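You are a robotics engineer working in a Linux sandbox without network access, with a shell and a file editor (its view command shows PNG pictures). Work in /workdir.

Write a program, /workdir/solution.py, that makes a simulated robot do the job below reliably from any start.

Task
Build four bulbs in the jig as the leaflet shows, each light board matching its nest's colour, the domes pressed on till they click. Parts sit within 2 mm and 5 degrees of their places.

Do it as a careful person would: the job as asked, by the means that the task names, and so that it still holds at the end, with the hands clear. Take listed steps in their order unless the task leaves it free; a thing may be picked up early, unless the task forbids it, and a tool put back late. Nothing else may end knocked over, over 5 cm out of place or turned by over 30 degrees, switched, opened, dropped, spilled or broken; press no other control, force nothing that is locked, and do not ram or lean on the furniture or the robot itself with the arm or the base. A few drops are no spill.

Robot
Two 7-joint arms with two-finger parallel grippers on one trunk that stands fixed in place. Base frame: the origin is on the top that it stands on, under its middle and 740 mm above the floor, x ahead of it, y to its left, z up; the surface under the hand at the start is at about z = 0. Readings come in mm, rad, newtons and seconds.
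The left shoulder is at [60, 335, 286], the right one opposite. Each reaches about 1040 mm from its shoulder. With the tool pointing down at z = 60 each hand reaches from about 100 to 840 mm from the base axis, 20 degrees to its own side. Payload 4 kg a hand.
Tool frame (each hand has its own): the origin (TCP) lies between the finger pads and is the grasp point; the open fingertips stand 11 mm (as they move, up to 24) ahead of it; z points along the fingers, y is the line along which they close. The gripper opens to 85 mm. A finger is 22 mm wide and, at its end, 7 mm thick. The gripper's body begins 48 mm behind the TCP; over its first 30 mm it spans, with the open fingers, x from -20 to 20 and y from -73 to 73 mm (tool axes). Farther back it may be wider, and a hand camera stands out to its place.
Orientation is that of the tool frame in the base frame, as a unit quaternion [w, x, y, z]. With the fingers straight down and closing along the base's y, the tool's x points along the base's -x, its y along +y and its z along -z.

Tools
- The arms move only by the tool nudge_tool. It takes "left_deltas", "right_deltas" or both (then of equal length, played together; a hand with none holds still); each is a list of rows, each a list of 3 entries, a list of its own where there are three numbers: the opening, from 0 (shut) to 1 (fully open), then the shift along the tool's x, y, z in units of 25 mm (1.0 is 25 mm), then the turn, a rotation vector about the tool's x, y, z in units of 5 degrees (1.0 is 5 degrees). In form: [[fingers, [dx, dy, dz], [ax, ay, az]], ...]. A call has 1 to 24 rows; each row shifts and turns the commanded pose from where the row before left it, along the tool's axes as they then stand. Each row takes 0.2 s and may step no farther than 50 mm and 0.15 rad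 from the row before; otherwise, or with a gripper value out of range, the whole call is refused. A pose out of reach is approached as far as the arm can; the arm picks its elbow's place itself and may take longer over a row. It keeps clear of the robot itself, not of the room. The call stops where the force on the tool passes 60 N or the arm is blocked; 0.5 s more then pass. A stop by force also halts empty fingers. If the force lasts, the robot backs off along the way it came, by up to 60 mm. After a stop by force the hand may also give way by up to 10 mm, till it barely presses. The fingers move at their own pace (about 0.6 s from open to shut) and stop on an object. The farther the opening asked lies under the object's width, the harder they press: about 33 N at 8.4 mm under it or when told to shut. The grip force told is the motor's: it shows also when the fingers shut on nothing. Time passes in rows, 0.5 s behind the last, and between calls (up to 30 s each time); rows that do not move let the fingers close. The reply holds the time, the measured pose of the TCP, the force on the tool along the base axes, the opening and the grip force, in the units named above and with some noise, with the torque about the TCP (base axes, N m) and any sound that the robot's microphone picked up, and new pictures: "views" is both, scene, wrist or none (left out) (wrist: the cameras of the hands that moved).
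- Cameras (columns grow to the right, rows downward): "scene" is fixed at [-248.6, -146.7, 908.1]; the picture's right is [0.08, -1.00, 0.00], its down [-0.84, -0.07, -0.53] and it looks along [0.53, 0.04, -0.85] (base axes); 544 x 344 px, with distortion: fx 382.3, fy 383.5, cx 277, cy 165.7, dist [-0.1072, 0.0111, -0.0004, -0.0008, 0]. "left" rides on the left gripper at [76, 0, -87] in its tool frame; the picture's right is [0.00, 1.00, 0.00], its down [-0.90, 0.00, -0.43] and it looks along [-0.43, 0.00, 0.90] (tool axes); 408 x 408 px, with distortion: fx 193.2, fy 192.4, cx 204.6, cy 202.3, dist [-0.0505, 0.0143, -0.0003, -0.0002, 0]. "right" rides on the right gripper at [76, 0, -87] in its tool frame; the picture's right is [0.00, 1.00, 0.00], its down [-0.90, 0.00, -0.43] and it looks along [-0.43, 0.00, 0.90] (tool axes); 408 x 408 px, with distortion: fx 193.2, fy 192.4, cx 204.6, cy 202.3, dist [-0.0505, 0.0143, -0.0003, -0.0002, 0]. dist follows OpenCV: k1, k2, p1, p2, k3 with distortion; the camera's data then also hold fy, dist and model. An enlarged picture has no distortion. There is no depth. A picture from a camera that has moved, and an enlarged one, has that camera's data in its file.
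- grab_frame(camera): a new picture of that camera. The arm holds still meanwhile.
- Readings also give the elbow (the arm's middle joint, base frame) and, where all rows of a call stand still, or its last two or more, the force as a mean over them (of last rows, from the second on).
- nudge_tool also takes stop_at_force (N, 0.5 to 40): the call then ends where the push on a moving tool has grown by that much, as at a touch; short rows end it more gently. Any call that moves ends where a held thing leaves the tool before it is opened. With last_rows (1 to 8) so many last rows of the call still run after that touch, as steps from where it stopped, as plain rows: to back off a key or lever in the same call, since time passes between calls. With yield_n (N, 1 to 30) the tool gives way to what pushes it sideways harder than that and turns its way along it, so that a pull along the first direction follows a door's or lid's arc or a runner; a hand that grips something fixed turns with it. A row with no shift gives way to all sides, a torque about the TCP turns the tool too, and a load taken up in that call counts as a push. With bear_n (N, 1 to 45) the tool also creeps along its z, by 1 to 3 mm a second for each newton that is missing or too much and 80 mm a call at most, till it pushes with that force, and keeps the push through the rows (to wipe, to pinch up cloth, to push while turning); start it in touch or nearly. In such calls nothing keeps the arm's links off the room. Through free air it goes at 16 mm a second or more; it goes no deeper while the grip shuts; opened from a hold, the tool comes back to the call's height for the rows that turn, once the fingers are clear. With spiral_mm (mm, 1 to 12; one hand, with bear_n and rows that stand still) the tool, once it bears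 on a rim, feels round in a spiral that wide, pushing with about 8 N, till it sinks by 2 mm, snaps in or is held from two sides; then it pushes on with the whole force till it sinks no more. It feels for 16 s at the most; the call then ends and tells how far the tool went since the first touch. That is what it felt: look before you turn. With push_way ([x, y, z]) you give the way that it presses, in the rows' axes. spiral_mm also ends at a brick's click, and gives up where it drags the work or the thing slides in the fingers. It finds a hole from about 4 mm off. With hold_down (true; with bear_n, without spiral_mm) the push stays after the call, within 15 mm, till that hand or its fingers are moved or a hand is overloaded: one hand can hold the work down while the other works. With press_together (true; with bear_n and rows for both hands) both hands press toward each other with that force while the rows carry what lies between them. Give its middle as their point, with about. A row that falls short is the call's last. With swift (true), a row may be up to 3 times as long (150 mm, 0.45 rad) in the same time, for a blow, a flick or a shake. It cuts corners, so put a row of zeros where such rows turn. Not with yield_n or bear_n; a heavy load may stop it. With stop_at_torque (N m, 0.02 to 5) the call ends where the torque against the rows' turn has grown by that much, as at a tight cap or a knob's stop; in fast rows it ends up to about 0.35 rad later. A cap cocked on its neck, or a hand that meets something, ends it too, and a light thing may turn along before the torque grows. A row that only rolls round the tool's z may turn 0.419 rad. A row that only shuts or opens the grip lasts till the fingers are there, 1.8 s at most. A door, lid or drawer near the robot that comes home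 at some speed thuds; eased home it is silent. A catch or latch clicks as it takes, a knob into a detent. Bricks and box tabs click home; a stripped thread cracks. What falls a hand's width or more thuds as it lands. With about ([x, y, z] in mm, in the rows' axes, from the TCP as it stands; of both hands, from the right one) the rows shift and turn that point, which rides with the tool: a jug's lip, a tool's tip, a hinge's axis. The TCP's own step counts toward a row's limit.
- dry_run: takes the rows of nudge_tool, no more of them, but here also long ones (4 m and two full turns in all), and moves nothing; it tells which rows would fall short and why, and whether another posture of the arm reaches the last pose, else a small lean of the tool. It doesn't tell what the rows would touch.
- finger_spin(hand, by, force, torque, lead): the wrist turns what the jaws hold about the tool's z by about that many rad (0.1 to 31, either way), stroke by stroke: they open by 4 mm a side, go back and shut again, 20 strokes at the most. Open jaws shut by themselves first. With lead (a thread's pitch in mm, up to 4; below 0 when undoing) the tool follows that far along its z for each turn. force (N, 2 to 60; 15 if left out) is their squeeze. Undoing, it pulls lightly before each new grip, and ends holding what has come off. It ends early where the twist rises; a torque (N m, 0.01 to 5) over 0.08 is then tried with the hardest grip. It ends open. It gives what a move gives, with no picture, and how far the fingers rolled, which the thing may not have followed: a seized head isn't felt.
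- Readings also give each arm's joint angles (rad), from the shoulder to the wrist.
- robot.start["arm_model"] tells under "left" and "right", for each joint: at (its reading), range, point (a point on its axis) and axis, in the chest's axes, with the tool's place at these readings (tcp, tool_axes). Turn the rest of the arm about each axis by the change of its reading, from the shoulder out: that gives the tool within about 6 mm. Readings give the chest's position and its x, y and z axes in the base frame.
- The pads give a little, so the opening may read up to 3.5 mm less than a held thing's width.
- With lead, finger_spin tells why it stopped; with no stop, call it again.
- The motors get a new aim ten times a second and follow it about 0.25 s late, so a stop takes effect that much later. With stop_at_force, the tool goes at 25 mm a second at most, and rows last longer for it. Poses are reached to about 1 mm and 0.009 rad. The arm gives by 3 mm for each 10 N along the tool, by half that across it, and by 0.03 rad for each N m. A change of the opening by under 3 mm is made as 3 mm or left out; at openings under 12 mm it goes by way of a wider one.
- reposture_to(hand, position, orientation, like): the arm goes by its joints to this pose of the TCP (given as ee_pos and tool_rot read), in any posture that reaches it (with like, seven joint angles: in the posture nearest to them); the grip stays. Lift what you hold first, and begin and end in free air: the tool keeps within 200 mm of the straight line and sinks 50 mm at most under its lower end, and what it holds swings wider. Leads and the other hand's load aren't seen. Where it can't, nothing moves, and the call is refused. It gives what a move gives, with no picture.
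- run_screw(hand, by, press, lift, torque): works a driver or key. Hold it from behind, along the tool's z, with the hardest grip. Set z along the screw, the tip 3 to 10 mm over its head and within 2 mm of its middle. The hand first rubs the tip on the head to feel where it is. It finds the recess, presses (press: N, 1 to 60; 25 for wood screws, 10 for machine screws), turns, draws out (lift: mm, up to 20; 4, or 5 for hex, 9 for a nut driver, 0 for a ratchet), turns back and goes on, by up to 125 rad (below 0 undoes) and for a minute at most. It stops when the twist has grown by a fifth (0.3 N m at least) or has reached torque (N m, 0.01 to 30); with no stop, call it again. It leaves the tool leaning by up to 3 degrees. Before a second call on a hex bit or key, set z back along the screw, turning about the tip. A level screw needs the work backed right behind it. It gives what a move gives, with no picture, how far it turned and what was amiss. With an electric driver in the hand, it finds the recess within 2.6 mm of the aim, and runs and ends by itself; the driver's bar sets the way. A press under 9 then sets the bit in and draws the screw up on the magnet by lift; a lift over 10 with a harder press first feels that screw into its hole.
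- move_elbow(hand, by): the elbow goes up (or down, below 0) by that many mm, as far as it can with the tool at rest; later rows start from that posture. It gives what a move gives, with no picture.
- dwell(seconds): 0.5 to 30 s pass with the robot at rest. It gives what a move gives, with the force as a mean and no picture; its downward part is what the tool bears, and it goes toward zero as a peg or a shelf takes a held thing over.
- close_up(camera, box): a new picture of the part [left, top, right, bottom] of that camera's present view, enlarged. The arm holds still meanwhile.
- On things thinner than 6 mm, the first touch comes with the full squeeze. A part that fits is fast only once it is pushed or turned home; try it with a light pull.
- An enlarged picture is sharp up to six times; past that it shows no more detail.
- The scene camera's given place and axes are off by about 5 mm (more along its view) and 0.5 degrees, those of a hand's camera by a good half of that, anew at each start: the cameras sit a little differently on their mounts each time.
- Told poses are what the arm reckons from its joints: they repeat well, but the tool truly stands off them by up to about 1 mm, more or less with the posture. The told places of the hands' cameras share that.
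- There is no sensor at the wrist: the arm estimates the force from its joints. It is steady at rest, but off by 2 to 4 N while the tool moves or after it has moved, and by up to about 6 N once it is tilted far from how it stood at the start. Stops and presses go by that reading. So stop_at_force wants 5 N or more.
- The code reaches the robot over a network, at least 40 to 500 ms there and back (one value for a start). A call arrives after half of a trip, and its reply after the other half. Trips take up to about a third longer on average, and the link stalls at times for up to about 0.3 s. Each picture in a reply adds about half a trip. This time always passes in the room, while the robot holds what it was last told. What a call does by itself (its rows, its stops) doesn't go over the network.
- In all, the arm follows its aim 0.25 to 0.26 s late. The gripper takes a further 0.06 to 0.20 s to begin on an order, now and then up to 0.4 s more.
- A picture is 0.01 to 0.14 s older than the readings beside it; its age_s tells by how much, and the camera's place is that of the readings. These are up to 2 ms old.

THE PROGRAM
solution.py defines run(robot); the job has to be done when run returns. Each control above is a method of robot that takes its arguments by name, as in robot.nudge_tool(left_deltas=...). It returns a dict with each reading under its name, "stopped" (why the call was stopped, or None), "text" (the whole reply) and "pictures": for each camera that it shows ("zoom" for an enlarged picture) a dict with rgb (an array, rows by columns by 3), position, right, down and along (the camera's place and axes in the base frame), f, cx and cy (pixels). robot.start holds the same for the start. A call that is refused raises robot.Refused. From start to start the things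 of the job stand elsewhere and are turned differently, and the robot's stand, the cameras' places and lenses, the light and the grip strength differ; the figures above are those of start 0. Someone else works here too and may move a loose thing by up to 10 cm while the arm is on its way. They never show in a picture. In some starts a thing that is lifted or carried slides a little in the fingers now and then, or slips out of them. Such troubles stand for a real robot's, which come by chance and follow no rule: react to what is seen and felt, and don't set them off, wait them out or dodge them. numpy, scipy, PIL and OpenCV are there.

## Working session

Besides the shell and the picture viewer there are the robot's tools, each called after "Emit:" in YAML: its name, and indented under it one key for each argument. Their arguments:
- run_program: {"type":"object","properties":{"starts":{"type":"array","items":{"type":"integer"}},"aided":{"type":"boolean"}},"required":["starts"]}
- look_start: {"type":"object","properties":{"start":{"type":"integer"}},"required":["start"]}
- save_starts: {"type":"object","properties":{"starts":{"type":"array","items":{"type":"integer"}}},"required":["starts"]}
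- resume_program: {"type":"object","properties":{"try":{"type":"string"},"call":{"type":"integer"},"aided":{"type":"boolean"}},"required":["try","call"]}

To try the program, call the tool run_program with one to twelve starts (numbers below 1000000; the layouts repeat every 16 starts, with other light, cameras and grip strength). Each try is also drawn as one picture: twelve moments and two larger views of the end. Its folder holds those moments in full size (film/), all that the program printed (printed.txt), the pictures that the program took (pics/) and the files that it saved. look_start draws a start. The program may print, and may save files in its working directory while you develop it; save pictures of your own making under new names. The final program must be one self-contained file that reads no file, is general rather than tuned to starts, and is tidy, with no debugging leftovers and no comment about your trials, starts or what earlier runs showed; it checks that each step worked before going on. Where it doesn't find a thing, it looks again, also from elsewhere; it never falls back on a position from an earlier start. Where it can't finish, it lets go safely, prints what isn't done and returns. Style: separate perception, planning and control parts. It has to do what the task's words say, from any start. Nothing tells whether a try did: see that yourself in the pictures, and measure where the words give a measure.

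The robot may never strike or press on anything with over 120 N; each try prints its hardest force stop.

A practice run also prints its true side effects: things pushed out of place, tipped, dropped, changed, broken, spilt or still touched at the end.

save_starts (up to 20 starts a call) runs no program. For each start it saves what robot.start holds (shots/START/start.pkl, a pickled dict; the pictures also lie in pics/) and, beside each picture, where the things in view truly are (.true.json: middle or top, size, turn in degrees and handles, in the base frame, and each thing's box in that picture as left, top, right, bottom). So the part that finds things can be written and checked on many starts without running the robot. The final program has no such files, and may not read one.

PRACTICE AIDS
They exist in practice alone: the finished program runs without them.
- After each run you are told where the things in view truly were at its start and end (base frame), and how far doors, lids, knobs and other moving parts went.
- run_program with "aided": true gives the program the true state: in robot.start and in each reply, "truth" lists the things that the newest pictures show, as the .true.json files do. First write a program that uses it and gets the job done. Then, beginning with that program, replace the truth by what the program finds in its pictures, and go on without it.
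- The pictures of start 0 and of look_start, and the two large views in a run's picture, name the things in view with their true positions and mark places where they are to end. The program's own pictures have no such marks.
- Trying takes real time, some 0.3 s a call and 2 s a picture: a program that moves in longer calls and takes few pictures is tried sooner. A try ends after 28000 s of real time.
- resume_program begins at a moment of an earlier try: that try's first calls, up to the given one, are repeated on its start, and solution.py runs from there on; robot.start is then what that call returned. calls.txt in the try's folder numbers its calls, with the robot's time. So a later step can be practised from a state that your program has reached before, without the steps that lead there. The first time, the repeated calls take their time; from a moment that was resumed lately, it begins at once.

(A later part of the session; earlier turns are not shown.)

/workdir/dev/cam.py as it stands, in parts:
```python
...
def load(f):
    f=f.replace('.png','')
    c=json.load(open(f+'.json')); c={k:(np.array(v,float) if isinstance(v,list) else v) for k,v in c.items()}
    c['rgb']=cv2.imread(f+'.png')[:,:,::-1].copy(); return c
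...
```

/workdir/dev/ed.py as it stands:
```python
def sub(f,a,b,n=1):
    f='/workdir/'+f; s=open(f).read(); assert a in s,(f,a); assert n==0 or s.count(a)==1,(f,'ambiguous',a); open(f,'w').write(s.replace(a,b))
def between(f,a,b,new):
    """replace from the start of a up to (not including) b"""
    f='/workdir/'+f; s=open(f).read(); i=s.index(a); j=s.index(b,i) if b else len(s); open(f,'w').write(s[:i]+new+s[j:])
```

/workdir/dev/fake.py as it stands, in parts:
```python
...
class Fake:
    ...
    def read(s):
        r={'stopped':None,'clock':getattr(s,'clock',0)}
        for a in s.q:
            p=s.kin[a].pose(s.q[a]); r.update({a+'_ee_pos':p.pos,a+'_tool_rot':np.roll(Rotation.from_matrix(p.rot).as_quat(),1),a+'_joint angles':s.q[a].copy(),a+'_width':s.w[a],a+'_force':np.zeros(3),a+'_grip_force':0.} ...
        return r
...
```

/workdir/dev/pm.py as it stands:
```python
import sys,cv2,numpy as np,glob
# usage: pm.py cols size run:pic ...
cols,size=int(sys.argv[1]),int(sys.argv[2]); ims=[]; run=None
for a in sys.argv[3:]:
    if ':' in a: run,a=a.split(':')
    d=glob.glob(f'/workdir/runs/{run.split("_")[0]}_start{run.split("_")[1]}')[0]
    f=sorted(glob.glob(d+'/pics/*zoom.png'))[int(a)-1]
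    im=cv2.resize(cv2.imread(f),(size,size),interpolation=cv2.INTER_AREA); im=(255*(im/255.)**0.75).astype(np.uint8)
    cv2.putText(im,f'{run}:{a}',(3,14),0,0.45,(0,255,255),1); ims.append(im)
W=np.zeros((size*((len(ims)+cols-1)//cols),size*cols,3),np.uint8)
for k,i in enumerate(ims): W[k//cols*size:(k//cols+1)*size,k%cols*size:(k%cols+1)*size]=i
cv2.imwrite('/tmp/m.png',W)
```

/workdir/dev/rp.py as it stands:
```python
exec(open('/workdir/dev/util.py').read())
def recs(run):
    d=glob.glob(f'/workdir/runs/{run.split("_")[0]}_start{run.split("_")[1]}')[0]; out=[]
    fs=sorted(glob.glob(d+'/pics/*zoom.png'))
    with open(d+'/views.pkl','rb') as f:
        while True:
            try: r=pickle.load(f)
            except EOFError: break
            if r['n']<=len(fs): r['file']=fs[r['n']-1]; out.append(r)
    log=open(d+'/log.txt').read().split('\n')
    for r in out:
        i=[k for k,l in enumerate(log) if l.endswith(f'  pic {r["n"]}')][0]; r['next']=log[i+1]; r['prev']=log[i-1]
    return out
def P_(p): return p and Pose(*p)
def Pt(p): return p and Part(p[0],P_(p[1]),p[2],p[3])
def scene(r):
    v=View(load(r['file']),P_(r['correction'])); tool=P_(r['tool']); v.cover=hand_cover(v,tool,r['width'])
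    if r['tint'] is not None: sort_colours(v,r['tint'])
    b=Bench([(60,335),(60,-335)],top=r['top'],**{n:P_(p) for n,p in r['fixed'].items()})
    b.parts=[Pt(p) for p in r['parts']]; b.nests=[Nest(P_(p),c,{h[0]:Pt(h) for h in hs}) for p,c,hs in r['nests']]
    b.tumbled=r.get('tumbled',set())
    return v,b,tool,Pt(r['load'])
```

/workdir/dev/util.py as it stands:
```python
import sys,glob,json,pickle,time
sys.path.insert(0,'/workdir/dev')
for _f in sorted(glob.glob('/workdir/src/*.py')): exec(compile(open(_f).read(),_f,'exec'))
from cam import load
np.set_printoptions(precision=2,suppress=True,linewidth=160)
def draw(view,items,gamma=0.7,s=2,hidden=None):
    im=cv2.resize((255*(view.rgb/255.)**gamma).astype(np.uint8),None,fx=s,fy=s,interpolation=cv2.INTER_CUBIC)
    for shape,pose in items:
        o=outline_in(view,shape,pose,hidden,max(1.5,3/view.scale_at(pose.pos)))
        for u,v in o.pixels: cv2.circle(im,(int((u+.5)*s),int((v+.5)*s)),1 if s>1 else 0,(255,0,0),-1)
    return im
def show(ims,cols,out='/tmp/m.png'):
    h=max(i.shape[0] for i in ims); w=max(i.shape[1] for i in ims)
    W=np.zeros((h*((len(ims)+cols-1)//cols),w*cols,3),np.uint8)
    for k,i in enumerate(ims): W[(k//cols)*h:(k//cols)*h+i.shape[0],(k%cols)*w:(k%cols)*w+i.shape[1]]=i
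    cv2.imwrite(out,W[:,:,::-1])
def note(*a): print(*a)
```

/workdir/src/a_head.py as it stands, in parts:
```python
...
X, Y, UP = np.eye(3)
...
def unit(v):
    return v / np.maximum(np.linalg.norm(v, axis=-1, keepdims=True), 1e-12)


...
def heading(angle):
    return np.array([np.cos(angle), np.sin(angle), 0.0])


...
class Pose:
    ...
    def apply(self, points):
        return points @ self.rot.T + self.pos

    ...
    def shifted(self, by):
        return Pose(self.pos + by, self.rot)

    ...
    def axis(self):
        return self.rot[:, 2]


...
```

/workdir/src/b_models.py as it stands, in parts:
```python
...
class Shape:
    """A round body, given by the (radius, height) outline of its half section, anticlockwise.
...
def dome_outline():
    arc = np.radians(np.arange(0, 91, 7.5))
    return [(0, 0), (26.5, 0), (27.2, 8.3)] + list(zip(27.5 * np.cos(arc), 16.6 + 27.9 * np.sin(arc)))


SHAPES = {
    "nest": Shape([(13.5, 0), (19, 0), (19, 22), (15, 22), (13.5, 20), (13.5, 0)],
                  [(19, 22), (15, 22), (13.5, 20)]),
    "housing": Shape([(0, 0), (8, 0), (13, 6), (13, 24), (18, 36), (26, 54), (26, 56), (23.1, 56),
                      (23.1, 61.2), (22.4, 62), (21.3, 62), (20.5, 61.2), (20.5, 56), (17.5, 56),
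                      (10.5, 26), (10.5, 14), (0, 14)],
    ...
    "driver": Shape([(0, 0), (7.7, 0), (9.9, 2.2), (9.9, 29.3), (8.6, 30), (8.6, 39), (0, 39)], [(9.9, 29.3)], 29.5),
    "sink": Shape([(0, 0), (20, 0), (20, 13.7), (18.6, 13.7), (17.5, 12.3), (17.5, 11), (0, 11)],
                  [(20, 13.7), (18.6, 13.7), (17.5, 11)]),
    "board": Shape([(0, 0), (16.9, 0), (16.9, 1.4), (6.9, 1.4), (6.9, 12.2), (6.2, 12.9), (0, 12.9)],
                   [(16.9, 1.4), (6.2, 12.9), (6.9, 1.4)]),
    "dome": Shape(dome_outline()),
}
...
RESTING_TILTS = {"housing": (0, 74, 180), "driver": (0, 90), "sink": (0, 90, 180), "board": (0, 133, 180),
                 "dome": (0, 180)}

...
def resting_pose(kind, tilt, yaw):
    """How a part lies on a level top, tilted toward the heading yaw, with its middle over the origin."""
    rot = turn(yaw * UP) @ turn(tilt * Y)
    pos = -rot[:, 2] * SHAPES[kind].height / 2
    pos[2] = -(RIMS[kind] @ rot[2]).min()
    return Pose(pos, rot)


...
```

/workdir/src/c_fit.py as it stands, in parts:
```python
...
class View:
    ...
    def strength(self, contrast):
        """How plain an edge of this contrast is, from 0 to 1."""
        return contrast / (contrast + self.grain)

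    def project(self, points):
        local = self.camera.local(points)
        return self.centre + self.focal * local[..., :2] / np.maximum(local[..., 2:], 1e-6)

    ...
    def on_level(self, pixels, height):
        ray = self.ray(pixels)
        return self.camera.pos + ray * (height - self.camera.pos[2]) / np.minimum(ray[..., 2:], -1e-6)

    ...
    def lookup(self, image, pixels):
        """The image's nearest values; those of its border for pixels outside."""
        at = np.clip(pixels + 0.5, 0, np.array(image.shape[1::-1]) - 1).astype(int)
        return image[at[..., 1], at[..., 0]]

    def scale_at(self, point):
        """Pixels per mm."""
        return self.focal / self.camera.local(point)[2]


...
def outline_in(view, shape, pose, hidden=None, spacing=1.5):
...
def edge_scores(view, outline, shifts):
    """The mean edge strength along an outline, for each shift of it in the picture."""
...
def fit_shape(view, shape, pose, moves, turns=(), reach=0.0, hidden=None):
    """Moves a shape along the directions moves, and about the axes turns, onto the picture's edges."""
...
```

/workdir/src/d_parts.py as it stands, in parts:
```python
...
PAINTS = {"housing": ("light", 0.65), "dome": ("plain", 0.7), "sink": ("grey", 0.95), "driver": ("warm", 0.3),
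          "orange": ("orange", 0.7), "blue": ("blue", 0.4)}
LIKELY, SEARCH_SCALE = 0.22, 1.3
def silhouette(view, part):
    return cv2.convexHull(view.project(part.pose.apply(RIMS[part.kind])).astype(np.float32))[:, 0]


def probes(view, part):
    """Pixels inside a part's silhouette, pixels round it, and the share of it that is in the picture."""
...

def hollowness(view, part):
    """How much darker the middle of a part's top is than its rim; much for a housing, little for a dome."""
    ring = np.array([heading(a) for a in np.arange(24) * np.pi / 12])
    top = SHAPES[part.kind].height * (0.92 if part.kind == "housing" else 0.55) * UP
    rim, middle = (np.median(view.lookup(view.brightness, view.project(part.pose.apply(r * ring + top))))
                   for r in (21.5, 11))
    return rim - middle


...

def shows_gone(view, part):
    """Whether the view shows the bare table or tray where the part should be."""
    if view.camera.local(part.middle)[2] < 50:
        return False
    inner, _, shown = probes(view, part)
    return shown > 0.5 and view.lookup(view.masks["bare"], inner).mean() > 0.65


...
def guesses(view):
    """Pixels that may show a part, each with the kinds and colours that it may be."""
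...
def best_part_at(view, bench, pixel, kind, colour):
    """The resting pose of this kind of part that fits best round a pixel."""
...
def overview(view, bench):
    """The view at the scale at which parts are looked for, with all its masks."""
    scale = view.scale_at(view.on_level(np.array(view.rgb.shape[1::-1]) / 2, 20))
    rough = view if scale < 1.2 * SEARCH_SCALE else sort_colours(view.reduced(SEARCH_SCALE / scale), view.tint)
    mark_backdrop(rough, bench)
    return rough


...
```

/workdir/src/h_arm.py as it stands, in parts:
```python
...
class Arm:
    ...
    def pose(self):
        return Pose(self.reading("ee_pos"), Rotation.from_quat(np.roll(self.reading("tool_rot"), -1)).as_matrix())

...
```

```bash
cd /workdir && export OMP_NUM_THREADS=1 && python3 dev/pm.py 6 260 017_48:18 32 43 017_50:24 38 48 017_53:21 32 017_55:31 43 017_56:37 51 017_58:24 36 017_60:34 017_63:24 38 52; python3 - <<'EOF'
exec(open('/workdir/dev/rp.py').read())
R=recs('017_48'); print(R[17]['truth'] if 'truth' in R[17] else R[17].keys())
EOF
grep -h DROP runs/017_start48/log.txt
```

```text
[{'name': 'bulb housing', 'centre': [363.0, 26.0, 19.0], 'size': [52.0, 52.0, 62.0], 'yaw': -38.0, 'tilt': 74, 'foot_top_z': [-23.0, 61.0]}, {'name': 'lamp driver', 'centre': [145.0, -168.0, 20.0], 'size': [20.0, 20.0, 40.0], 'yaw': -166.0, 'tilt': 0, 'foot_top_z': [0.0, 40.0]}, {'name': 'heat sink', 'centre': [207.0, -242.0, 7.0], 'size': [40.0, 40.0, 14.0], 'yaw': 104.0, 'tilt': 0, 'foot_top_z': [0.0, 14.0]}, {'name': 'orange light board', 'centre': [340.0, -239.0, 7.0], 'size': [34.0, 34.0, 13.0], 'yaw': 82.0, 'tilt': 0, 'foot_top_z': [0.0, 13.0]}, {'name': 'bulb housing', 'centre': [243.0, -34.0, 31.0], 'size': [52.0, 52.0, 62.0], 'yaw': 42.0, 'tilt': 0, 'foot_top_z': [0.0, 62.0]}, {'name':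 'lamp driver', 'centre': [84.0, -119.0, 20.0], 'size': [20.0, 20.0, 40.0], 'yaw': 6.0, 'tilt': 0, 'foot_top_z': [0.0, 40.0]}, {'name': 'heat sink', 'centre': [275.0, -285.0, 7.0], 'size': [40.0, 40.0, 14.0], 'yaw': -92.0, 'tilt': 0, 'foot_top_z': [0.0, 14.0]}, {'name': 'orange light board', 'centre': [591.0, -409.0, 7.0], 'size': [34.0, 34.0, 13.0], 'yaw': -157.0, 'tilt': 0, 'foot_top_z': [0.0, 13.0]}, {'name': 'bulb housing', 'centre': [73.0, 154.0, 31.0], 'size': [52.0, 52.0, 62.0], 'yaw': 31.0, 'tilt': 0, 'foot_top_z': [0.0, 62.0]}, {'name': 'lamp driver', 'centre': [209.0, -81.0, 20.0], 'size': [20.0, 20.0, 40.0], 'yaw': 100.0, 'tilt': 0, 'foot_top_z': [0.0, 40.0]}, {'name': 'heat sink', 'centre': [386.0, -325.0, 7.0], 'size': [40.0, 40.0, 14.0], 'yaw': -152.0, 'tilt': 0, 'foot_top_z': [0.0, 14.0]}, {'name': 'blue light board', 'centre': [304.0, -454.0, 7.0], 'size': [34.0, 34.0, 13.0], 'yaw': -91.0, 'tilt': 0, 'foot_top_z': [0.0, 13.0]}, {'name': 'bulb housing', 'centre': [312.0, 179.0, 31.0], 'size': [52.0, 52.0, 62.0], 'yaw': -57.0, 'tilt': 0, 'foot_top_z': [0.0, 62.0]}, {'name': 'lamp driver', 'centre': [333.0, 116.0, 20.0], 'size': [20.0, 20.0, 40.0], 'yaw': 39.0, 'tilt': 0, 'foot_top_z': [0.0, 40.0]}, {'name': 'heat sink', 'centre': [279.0, -179.0, 7.0], 'size': [40.0, 40.0, 14.0], 'yaw': -37.0, 'tilt': 0, 'foot_top_z': [0.0, 14.0]}, {'name': 'blue light board', 'centre': [442.0, -400.0, 7.0], 'size': [34.0, 34.0, 13.0], 'yaw': -29.0, 'tilt': 0, 'foot_top_z': [0.0, 13.0]}]
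212 DROP dome flip 112 [ 320. -380.    0.] []
247 DROP driver slip 0 [ 220. -120.    0.] [([176.0, -80.0, 10.0], 90)]
290 DROP sink slip 0 [ 360. -340.    0.] [([349.0, -298.0, 7.0], 0)]
329 DROP board slip 1 [ 360. -380.    0.] [([401.0, -391.0, 7.0], 0)]
372 DROP dome slip 0 [ 320. -380.    0.] []
404 DROP board flip 98 [ 320. -380.    0.] [([320.0, -417.0, 7.0], 0)]
461 DROP housing slip 0 [ 380. -300.    0.] [([472.0, -295.0, 23.0], 59)]
512 DROP dome flip 95 [ 360. -300.    0.] []
```

View /tmp/m.png

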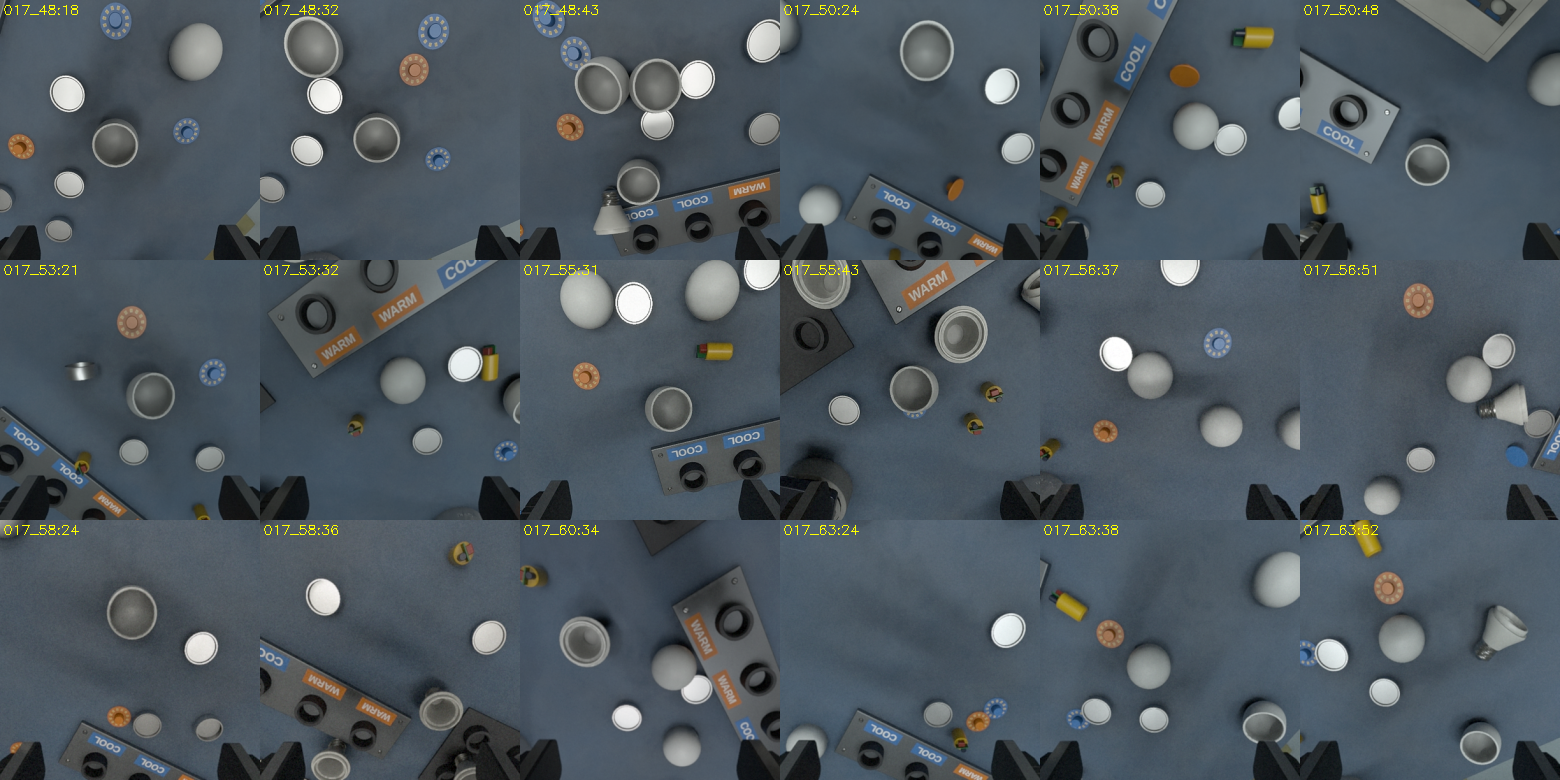

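```bash
cd /workdir && export OMP_NUM_THREADS=1 && cat > dev/t_hollow.py <<'EOF'
exec(open('/workdir/dev/rp.py').read())
odd=pickle.load(open('/tmp/odd.pkl','rb')); RR={s:recs(f'017_{s}') for s in {e[0] for e in odd}}
D=[]
for s,n,k,m,new in odd:
    if k=='sink' and new and new[0][1]>170:
        for r in RR[s][n:n+2]:
            v,b,tool,_=scene(r); c=np.array(new[0][0])
            p=resting_pose('sink',np.pi,0).shifted(c*[1,1,0]); D.append((v,fit_shape(v,SHAPES['sink'],p,(X,Y),reach=4).pose))
def sink(a):
    r1,r2,f=a; return Shape([(0,f),(r2,f),(r1,0),(20,0),(20,13.7),(18.6,13.7),(17.5,12.3),(17.5,11),(0,11)],[(20,13.7),(18.6,13.7),(17.5,11),(20,0),(r1,0),(r2,f)])
best=[]
for a in itertools.product((18,18.5,17.5),(15,16,16.5,17,17.5,18),(3,5,7,9)):
    if a[1]<=a[0]: best.append((np.mean([fit_shape(v,sink(a),p,(X,Y)).support for v,p in D]),a))
best.sort(reverse=True); print(best[:8]); a=best[0][1]
ims=[]
for v,p in D[:8]:
    im=draw(v,[(sink(a),fit_shape(v,sink(a),p,(X,Y)).pose)] if len(ims)%2 else [],s=3,gamma=1.3); u=(v.project(p.pos)*3).astype(int); ims.append(im[u[1]-190:u[1]+190,u[0]-190:u[0]+190])
show(ims,4)
EOF
python3 dev/t_hollow.py
```

```text
[(np.float64(0.4042592543121488), (18.5, 17.5, 7)), (np.float64(0.3989478740733892), (18, 17.5, 7)), (np.float64(0.3924774904608413), (18.5, 18, 9)), (np.float64(0.39220281454737976), (17.5, 17.5, 7)), (np.float64(0.38917414154517305), (18.5, 18, 7)), (np.float64(0.385894503837097), (17.5, 17, 7)), (np.float64(0.3847619294544534), (17.5, 17, 5)), (np.float64(0.38184513290507044), (18.5, 17.5, 5))]
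```

View /tmp/m.png

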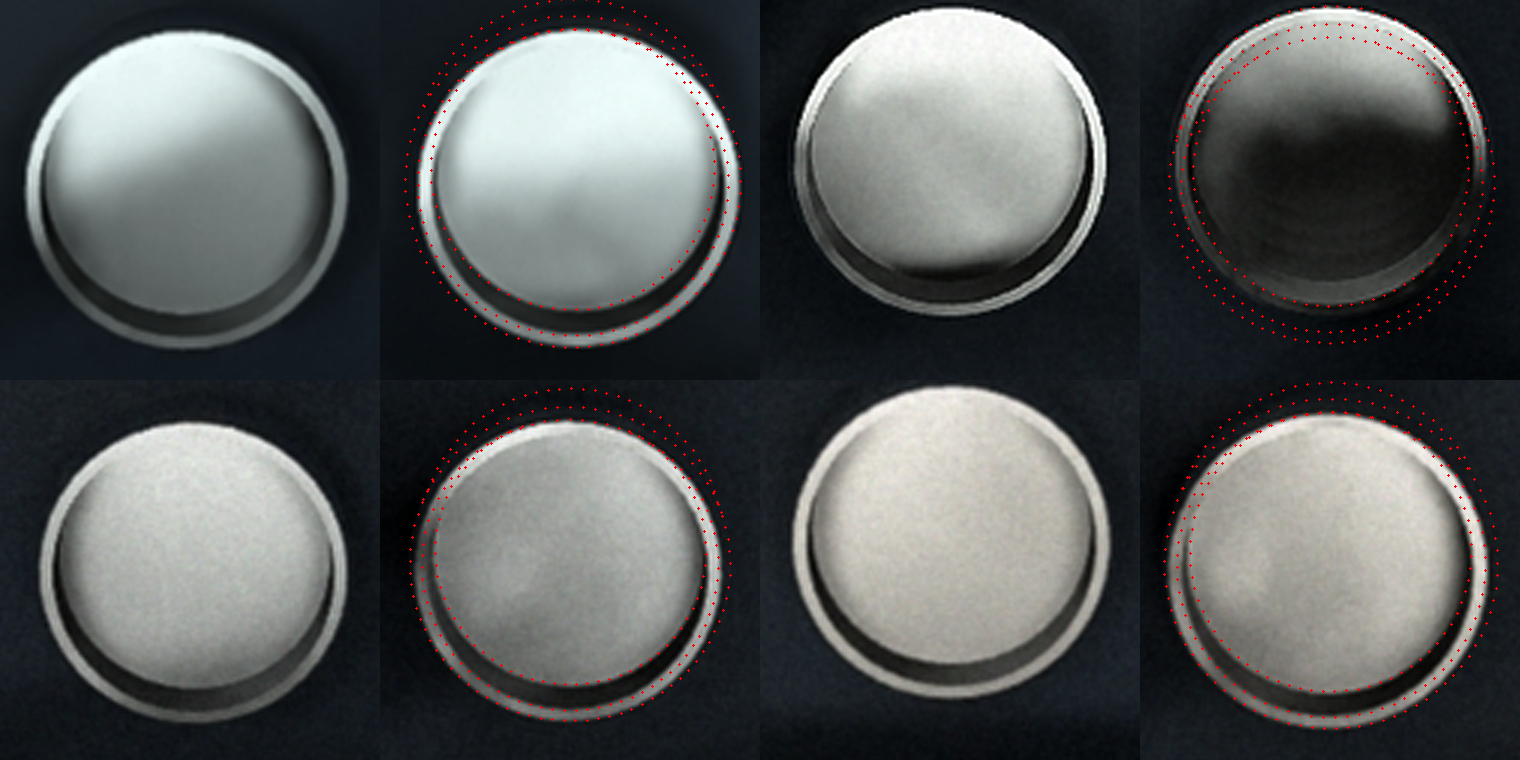

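```bash
cd /workdir && export OMP_NUM_THREADS=1 && python3 - <<'EOF'
s=open('dev/t_hollow.py').read()
s=s.replace("r1,r2,f=a; return Shape([(0,f),(r2,f),(r1,0),(20,0),(20,13.7)","r0,r1,r2,f=a; return Shape([(0,f),(r2,f),(r1,0),(r0,0),(20,13.7)").replace("(20,0),(r1,0),(r2,f)]","(r0,0),(r1,0),(r2,f)]")
s=s.replace("itertools.product((18,18.5,17.5),(15,16,16.5,17,17.5,18),(3,5,7,9))","itertools.product((18,18.5,19),(16,16.5,17,17.5),(16,16.5,17,17.5,18),(7,9,10))").replace("if a[1]<=a[0]:","if a[1]<=a[0]-1:").replace("(X,Y)).support","(X,Y),reach=3).support").replace("sink(a),p,(X,Y)).pose","sink(a),p,(X,Y),reach=3).pose").replace("gamma=1.3","gamma=0.6")
open('dev/t_hollow.py','w').write(s)
EOF
python3 dev/t_hollow.py
```

```text
[(np.float64(0.7280205382052327), (19, 17.5, 17.5, 9)), (np.float64(0.7202315531342552), (19, 17.5, 18, 10)), (np.float64(0.7118581320610831), (19, 17.5, 17, 7)), (np.float64(0.6318680751075781), (19, 17.5, 18, 9)), (np.float64(0.6278009622317928), (19, 17.5, 17.5, 10)), (np.float64(0.6238498393893005), (19, 17.5, 17.5, 7)), (np.float64(0.5945323589081399), (19, 17.5, 18, 7)), (np.float64(0.5836579380055658), (19, 17.5, 17, 9))]
```

View /tmp/m.png

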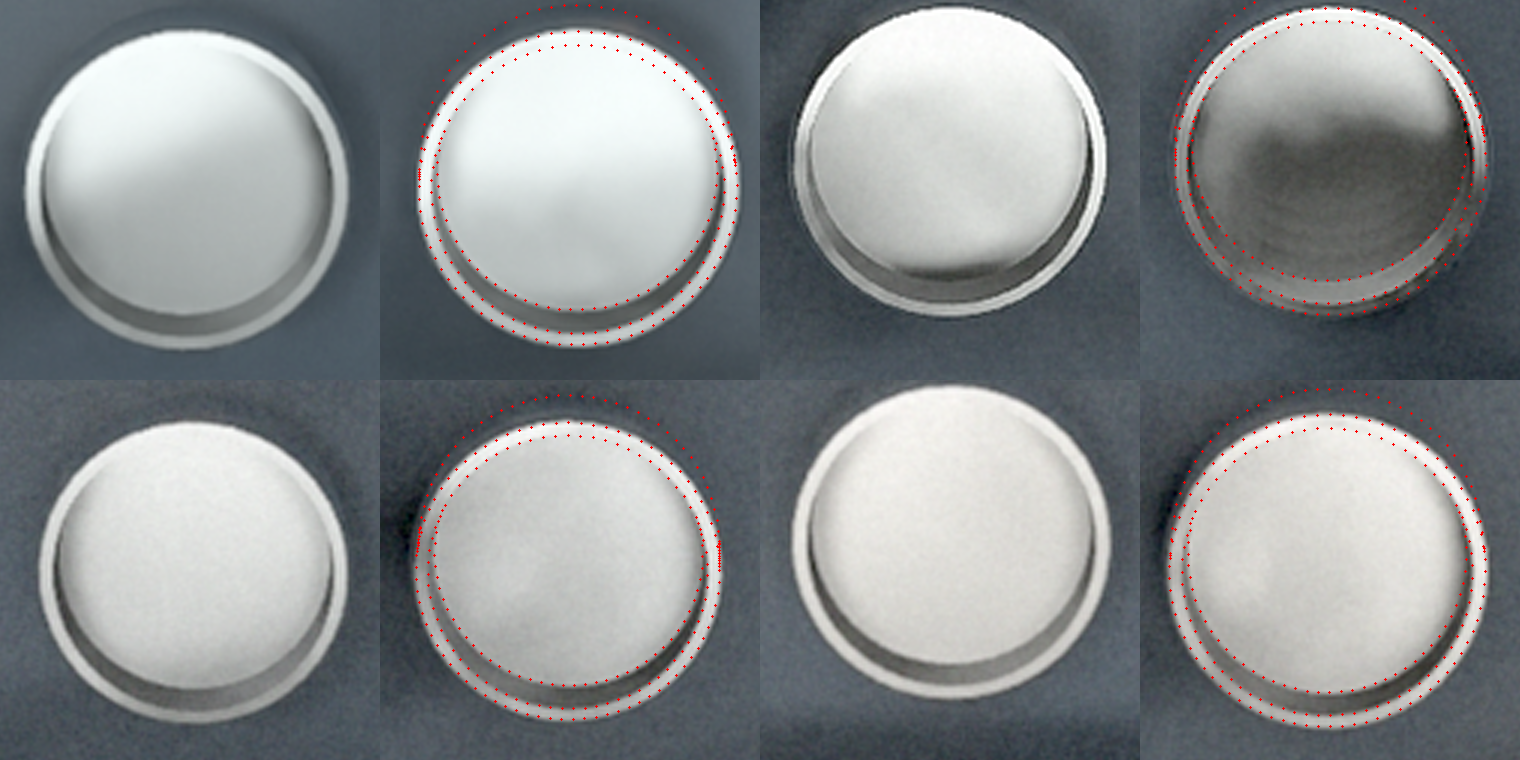

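```bash
cd /workdir && export OMP_NUM_THREADS=1 && nproc && free -g | head -2 && python3 - <<'EOF'
exec(open('dev/ed.py').read())
sub('src/b_models.py','''    "sink": Shape([(0, 0), (20, 0), (20, 13.7), (18.6, 13.7), (17.5, 12.3), (17.5, 11), (0, 11)],
                  [(20, 13.7), (18.6, 13.7), (17.5, 11)]),''','''    "sink": Shape([(0, 9), (17.5, 9), (17.5, 0), (19, 0), (20, 13.7), (18.6, 13.7), (17.5, 12.3), (17.5, 11), (0, 11)],
                  [(17.5, 9), (17.5, 0), (19, 0), (20, 13.7), (18.6, 13.7), (17.5, 11)]),''')
sub('src/b_models.py','''    "dome": Shape(dome_outline()),''','''    "dome": Shape(dome_outline(), [(23.5, 0), (26.5, 0)]),''')
sub('src/b_models.py','''    return [(0, 0), (26.5, 0), (27.2, 8.3)] + list(zip(27.5 * np.cos(arc), 16.6 + 27.9 * np.sin(arc)))''','''    return [(0, 30), (23.5, 20), (23.5, 0), (26.5, 0), (27.2, 8.3), *zip(27.5 * np.cos(arc), 16.6 + 27.9 * np.sin(arc))]''')
sub('src/d_parts.py','''view.lookup(view.masks["bare"], inner).mean() > 0.65''','''view.lookup(view.masks["bare"] * view.masks["open"], inner).mean() > 0.65''')
EOF
cat > dev/t_hollow2.py <<'EOF'
exec(open('/workdir/dev/rp.py').read())
D=[]
for s,n,px in [(48,18,(115,144)),(48,32,(376-260,140)),(50,24,(926-780,50)),(50,48,(1427-1300,163)),(53,21,(151,396-260)),(55,31,(668-520,409-260)),(58,24,(132,612-520)),(63,52,(1480-1300,744-520))]:
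    v,b,tool,_=scene(recs(f'017_{s}')[n-1]); c=v.on_level(np.array(px)*408/260,35)
    p=resting_pose('dome',np.pi,0).shifted(c*[1,1,0]); D.append((v,fit_shape(v,SHAPES['dome'],p,(X,Y),reach=8).pose))
def dome(a):
    r1,r0=a; arc = np.radians(np.arange(0, 91, 7.5)); return Shape([(0, 30), (r1, 20), (r1, 0), (r0, 0), (27.2, 8.3), *zip(27.5 * np.cos(arc), 16.6 + 27.9 * np.sin(arc))],[(r1,0),(r0,0)])
best=[]
for a in itertools.product((22,22.5,23,23.5,24,24.5),(25,25.5,26,26.5)):
    best.append((round(np.mean([fit_shape(v,dome(a),p,(X,Y),reach=3).support for v,p in D]),3),a))
best.sort(reverse=True); print(best[:8]); a=best[0][1]
ims=[]
for v,p in D[:8]:
    im=draw(v,[(dome(a),fit_shape(v,dome(a),p,(X,Y),reach=3).pose)],s=3,gamma=.8); im=np.pad(im,((200,200),(200,200),(0,0))); u=(v.project(p.pos)*3).astype(int)+200; ims.append(im[u[1]-170:u[1]+170,u[0]-170:u[0]+170])
show(ims,4)
EOF
python3 dev/t_hollow2.py
```

```text
1
               total        used        free      shared  buff/cache   available
Mem:               3           0           3           0           0           3
[(np.float64(0.729), (23.5, 26)), (np.float64(0.728), (23.5, 26.5)), (np.float64(0.674), (23, 26.5)), (np.float64(0.657), (23, 26)), (np.float64(0.615), (24, 26.5)), (np.float64(0.594), (24, 26)), (np.float64(0.583), (22.5, 26)), (np.float64(0.564), (23.5, 25.5))]
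```

View /tmp/m.png

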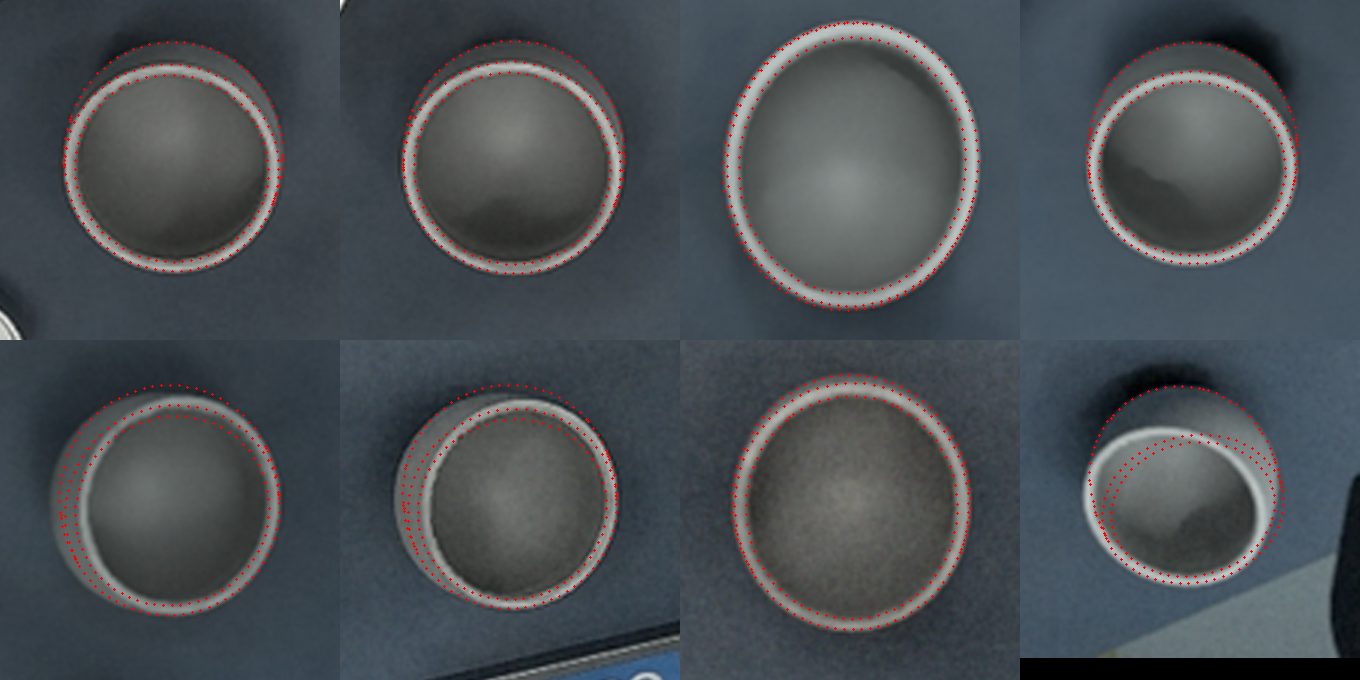

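```bash
cd /workdir && export OMP_NUM_THREADS=1 && python3 - <<'EOF'
exec(open('dev/ed.py').read())
sub('src/b_models.py','''"dome": (0, 180)}''','''"dome": (0, 160, 180)}''')
between('src/d_parts.py','def hollowness(view, part):','def shows_gone(view, part):','''def circle_on(view, part, radius, height):
    """The pixels of a circle round a part's axis."""
    return view.project(part.pose.apply(radius * CIRCLE + height * UP))


def hollowness(view, part, radius, height):
    """How much darker a part is in the middle than on this circle."""
    rim, middle = (np.median(view.lookup(view.brightness, circle_on(view, part, r, height))) for r in (radius, 11))
    return rim - middle


def face_match(view, part):
    """How well the side that a part turns to the camera looks as it should: hollow or full, with lights or plain."""
    facing = part.pose.axis @ unit(view.camera.pos - part.middle)
    if part.kind == "board" and abs(facing) > 0.3:
        tensor = view.lookup(view.tensor, circle_on(view, part, LIGHTS_RADIUS, 0.7))
        dotted = np.clip((view.strength(np.sqrt(tensor[:, 0] + tensor[:, 2])).mean() - 0.3) / 0.25, 0, 1)
        DEVF.append(view.strength(np.sqrt(tensor[:, 0] + tensor[:, 2])).mean())
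        return max(0.3, dotted if facing > 0 else 1 - dotted)
    if part.kind == "housing" and part.upright:
        return np.clip(0.3 + 3 * hollowness(view, part, 21.5, 57), 0.2, 1)
    if part.kind == "dome" and part.upright:
        return np.clip(1.2 - 3 * hollowness(view, part, 21.5, 24.5), 0.2, 1)
    if part.kind == "dome":
        return np.clip(0.3 + 3 * hollowness(view, part, 25, 0), 0.2, 1)
    return 1.0


def likeness(view, part):
    """How much the view shows this part where it is said to be: by edges, colour and surroundings."""
    inner, outer, shown = probes(view, part)
    outline = outline_in(view, SHAPES[part.kind], part.pose, view.cover, max(2.0, 2 / view.scale_at(part.middle)))
    if shown < 0.6 or len(outline.points) < 8:
        return 0.0
    mask, enough = PAINTS["bowl" if part.kind == "dome" and part.upside_down else part.colour or part.kind]
    paint = min(1.0, view.lookup(view.masks[mask], inner).mean() / enough)
    solid = 1 - view.lookup(view.masks["table" if part.kind == "housing" else "bare"], inner).mean()
    apart = min(1.0, view.lookup(view.masks["ground"], outer).mean() / 0.85)
    edges = edge_scores(view, outline, np.zeros((1, 2)))[0]
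    part.factors = (edges, paint, face_match(view, part), solid, apart, shown)
    return float(edges * paint * face_match(view, part) * solid * apart * shown)


''')
sub('src/d_parts.py','''          "orange": ("orange", 0.7), "blue": ("blue", 0.4)}''','''          "bowl": ("grey", 0.95), "orange": ("orange", 0.7), "blue": ("blue", 0.4)}
CIRCLE, LIGHTS_RADIUS = np.array([heading(a) for a in np.linspace(0, 2 * np.pi, 31, endpoint=False)]), 12.7
DEVF = []''')
EOF
cat > dev/t_class.py <<'EOF'
exec(open('/workdir/dev/rp.py').read())
# every resting hypothesis at every guess, with its factors -> /tmp/class.pkl
NAMES={'bulb housing':('housing',None),'lamp driver':('driver',None),'heat sink':('sink',None),'orange light board':('board','orange'),'blue light board':('board','blue'),'bulb dome':('dome',None)}
def hyps(view,bench,pixel,kind,colour):
    out=[]; keep=RESTING_TILTS[kind]
    for t in keep:
        RESTING_TILTS[kind]=(t,); p=best_part_at(view,bench,pixel,kind,colour)
        if p: DEVF.clear(); likeness(view,p); out.append((kind,colour,t,p.middle,p.score,p.factors,DEVF[-1] if DEVF else 0,silhouette(view,p)))
    RESTING_TILTS[kind]=keep; return out
jobs=[]
odd=pickle.load(open('/tmp/odd.pkl','rb'))
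for s in sorted({e[0] for e in odd}):
    R=recs(f'017_{s}')
    for s_,n,k,m,new in odd:
        if s_==s: jobs+=[(f'017_{s}',r) for r in R[n-1:n+(2 if new else 0)]]
rng=np.random.default_rng(0)
for d in sorted(glob.glob('/workdir/runs/020_*')+glob.glob('/workdir/runs/018_*')):
    run=d.split('/')[-1].replace('start','')
    if not glob.glob(d+'/views.pkl'): continue
    for r in recs(run):
        w=r['next'].split()
        if len(w)>1 and (w[1] in('look','SETBACK') or w[1]=='seen' and rng.random()<.4): jobs.append((run,r))
print(len(jobs),flush=True); OUT=[]
for run,r in jobs:
    v,b,tool,_=scene(r); b.tumbled=set(RESTING_TILTS); o=overview(v,b)
    H=[h for pixel,sorts in guesses(o) for sort in sorts for h in hyps(o,b,pixel,*sort)]
    T=[(*NAMES[t['name']],t.get('tilt'),np.array(t['centre'])) for t in r['truth'] or [] if t['name'] in NAMES]
    OUT.append((run,r['n'],H,T,[silhouette(o,p) for p in b.built]))
pickle.dump(OUT,open('/tmp/class.pkl','wb'))
EOF
time python3 dev/t_class.py
```

```text
319
Still running in the background as job /tmp/bash_jobs.1000/827bd8e982f1 (pid 11822).
```

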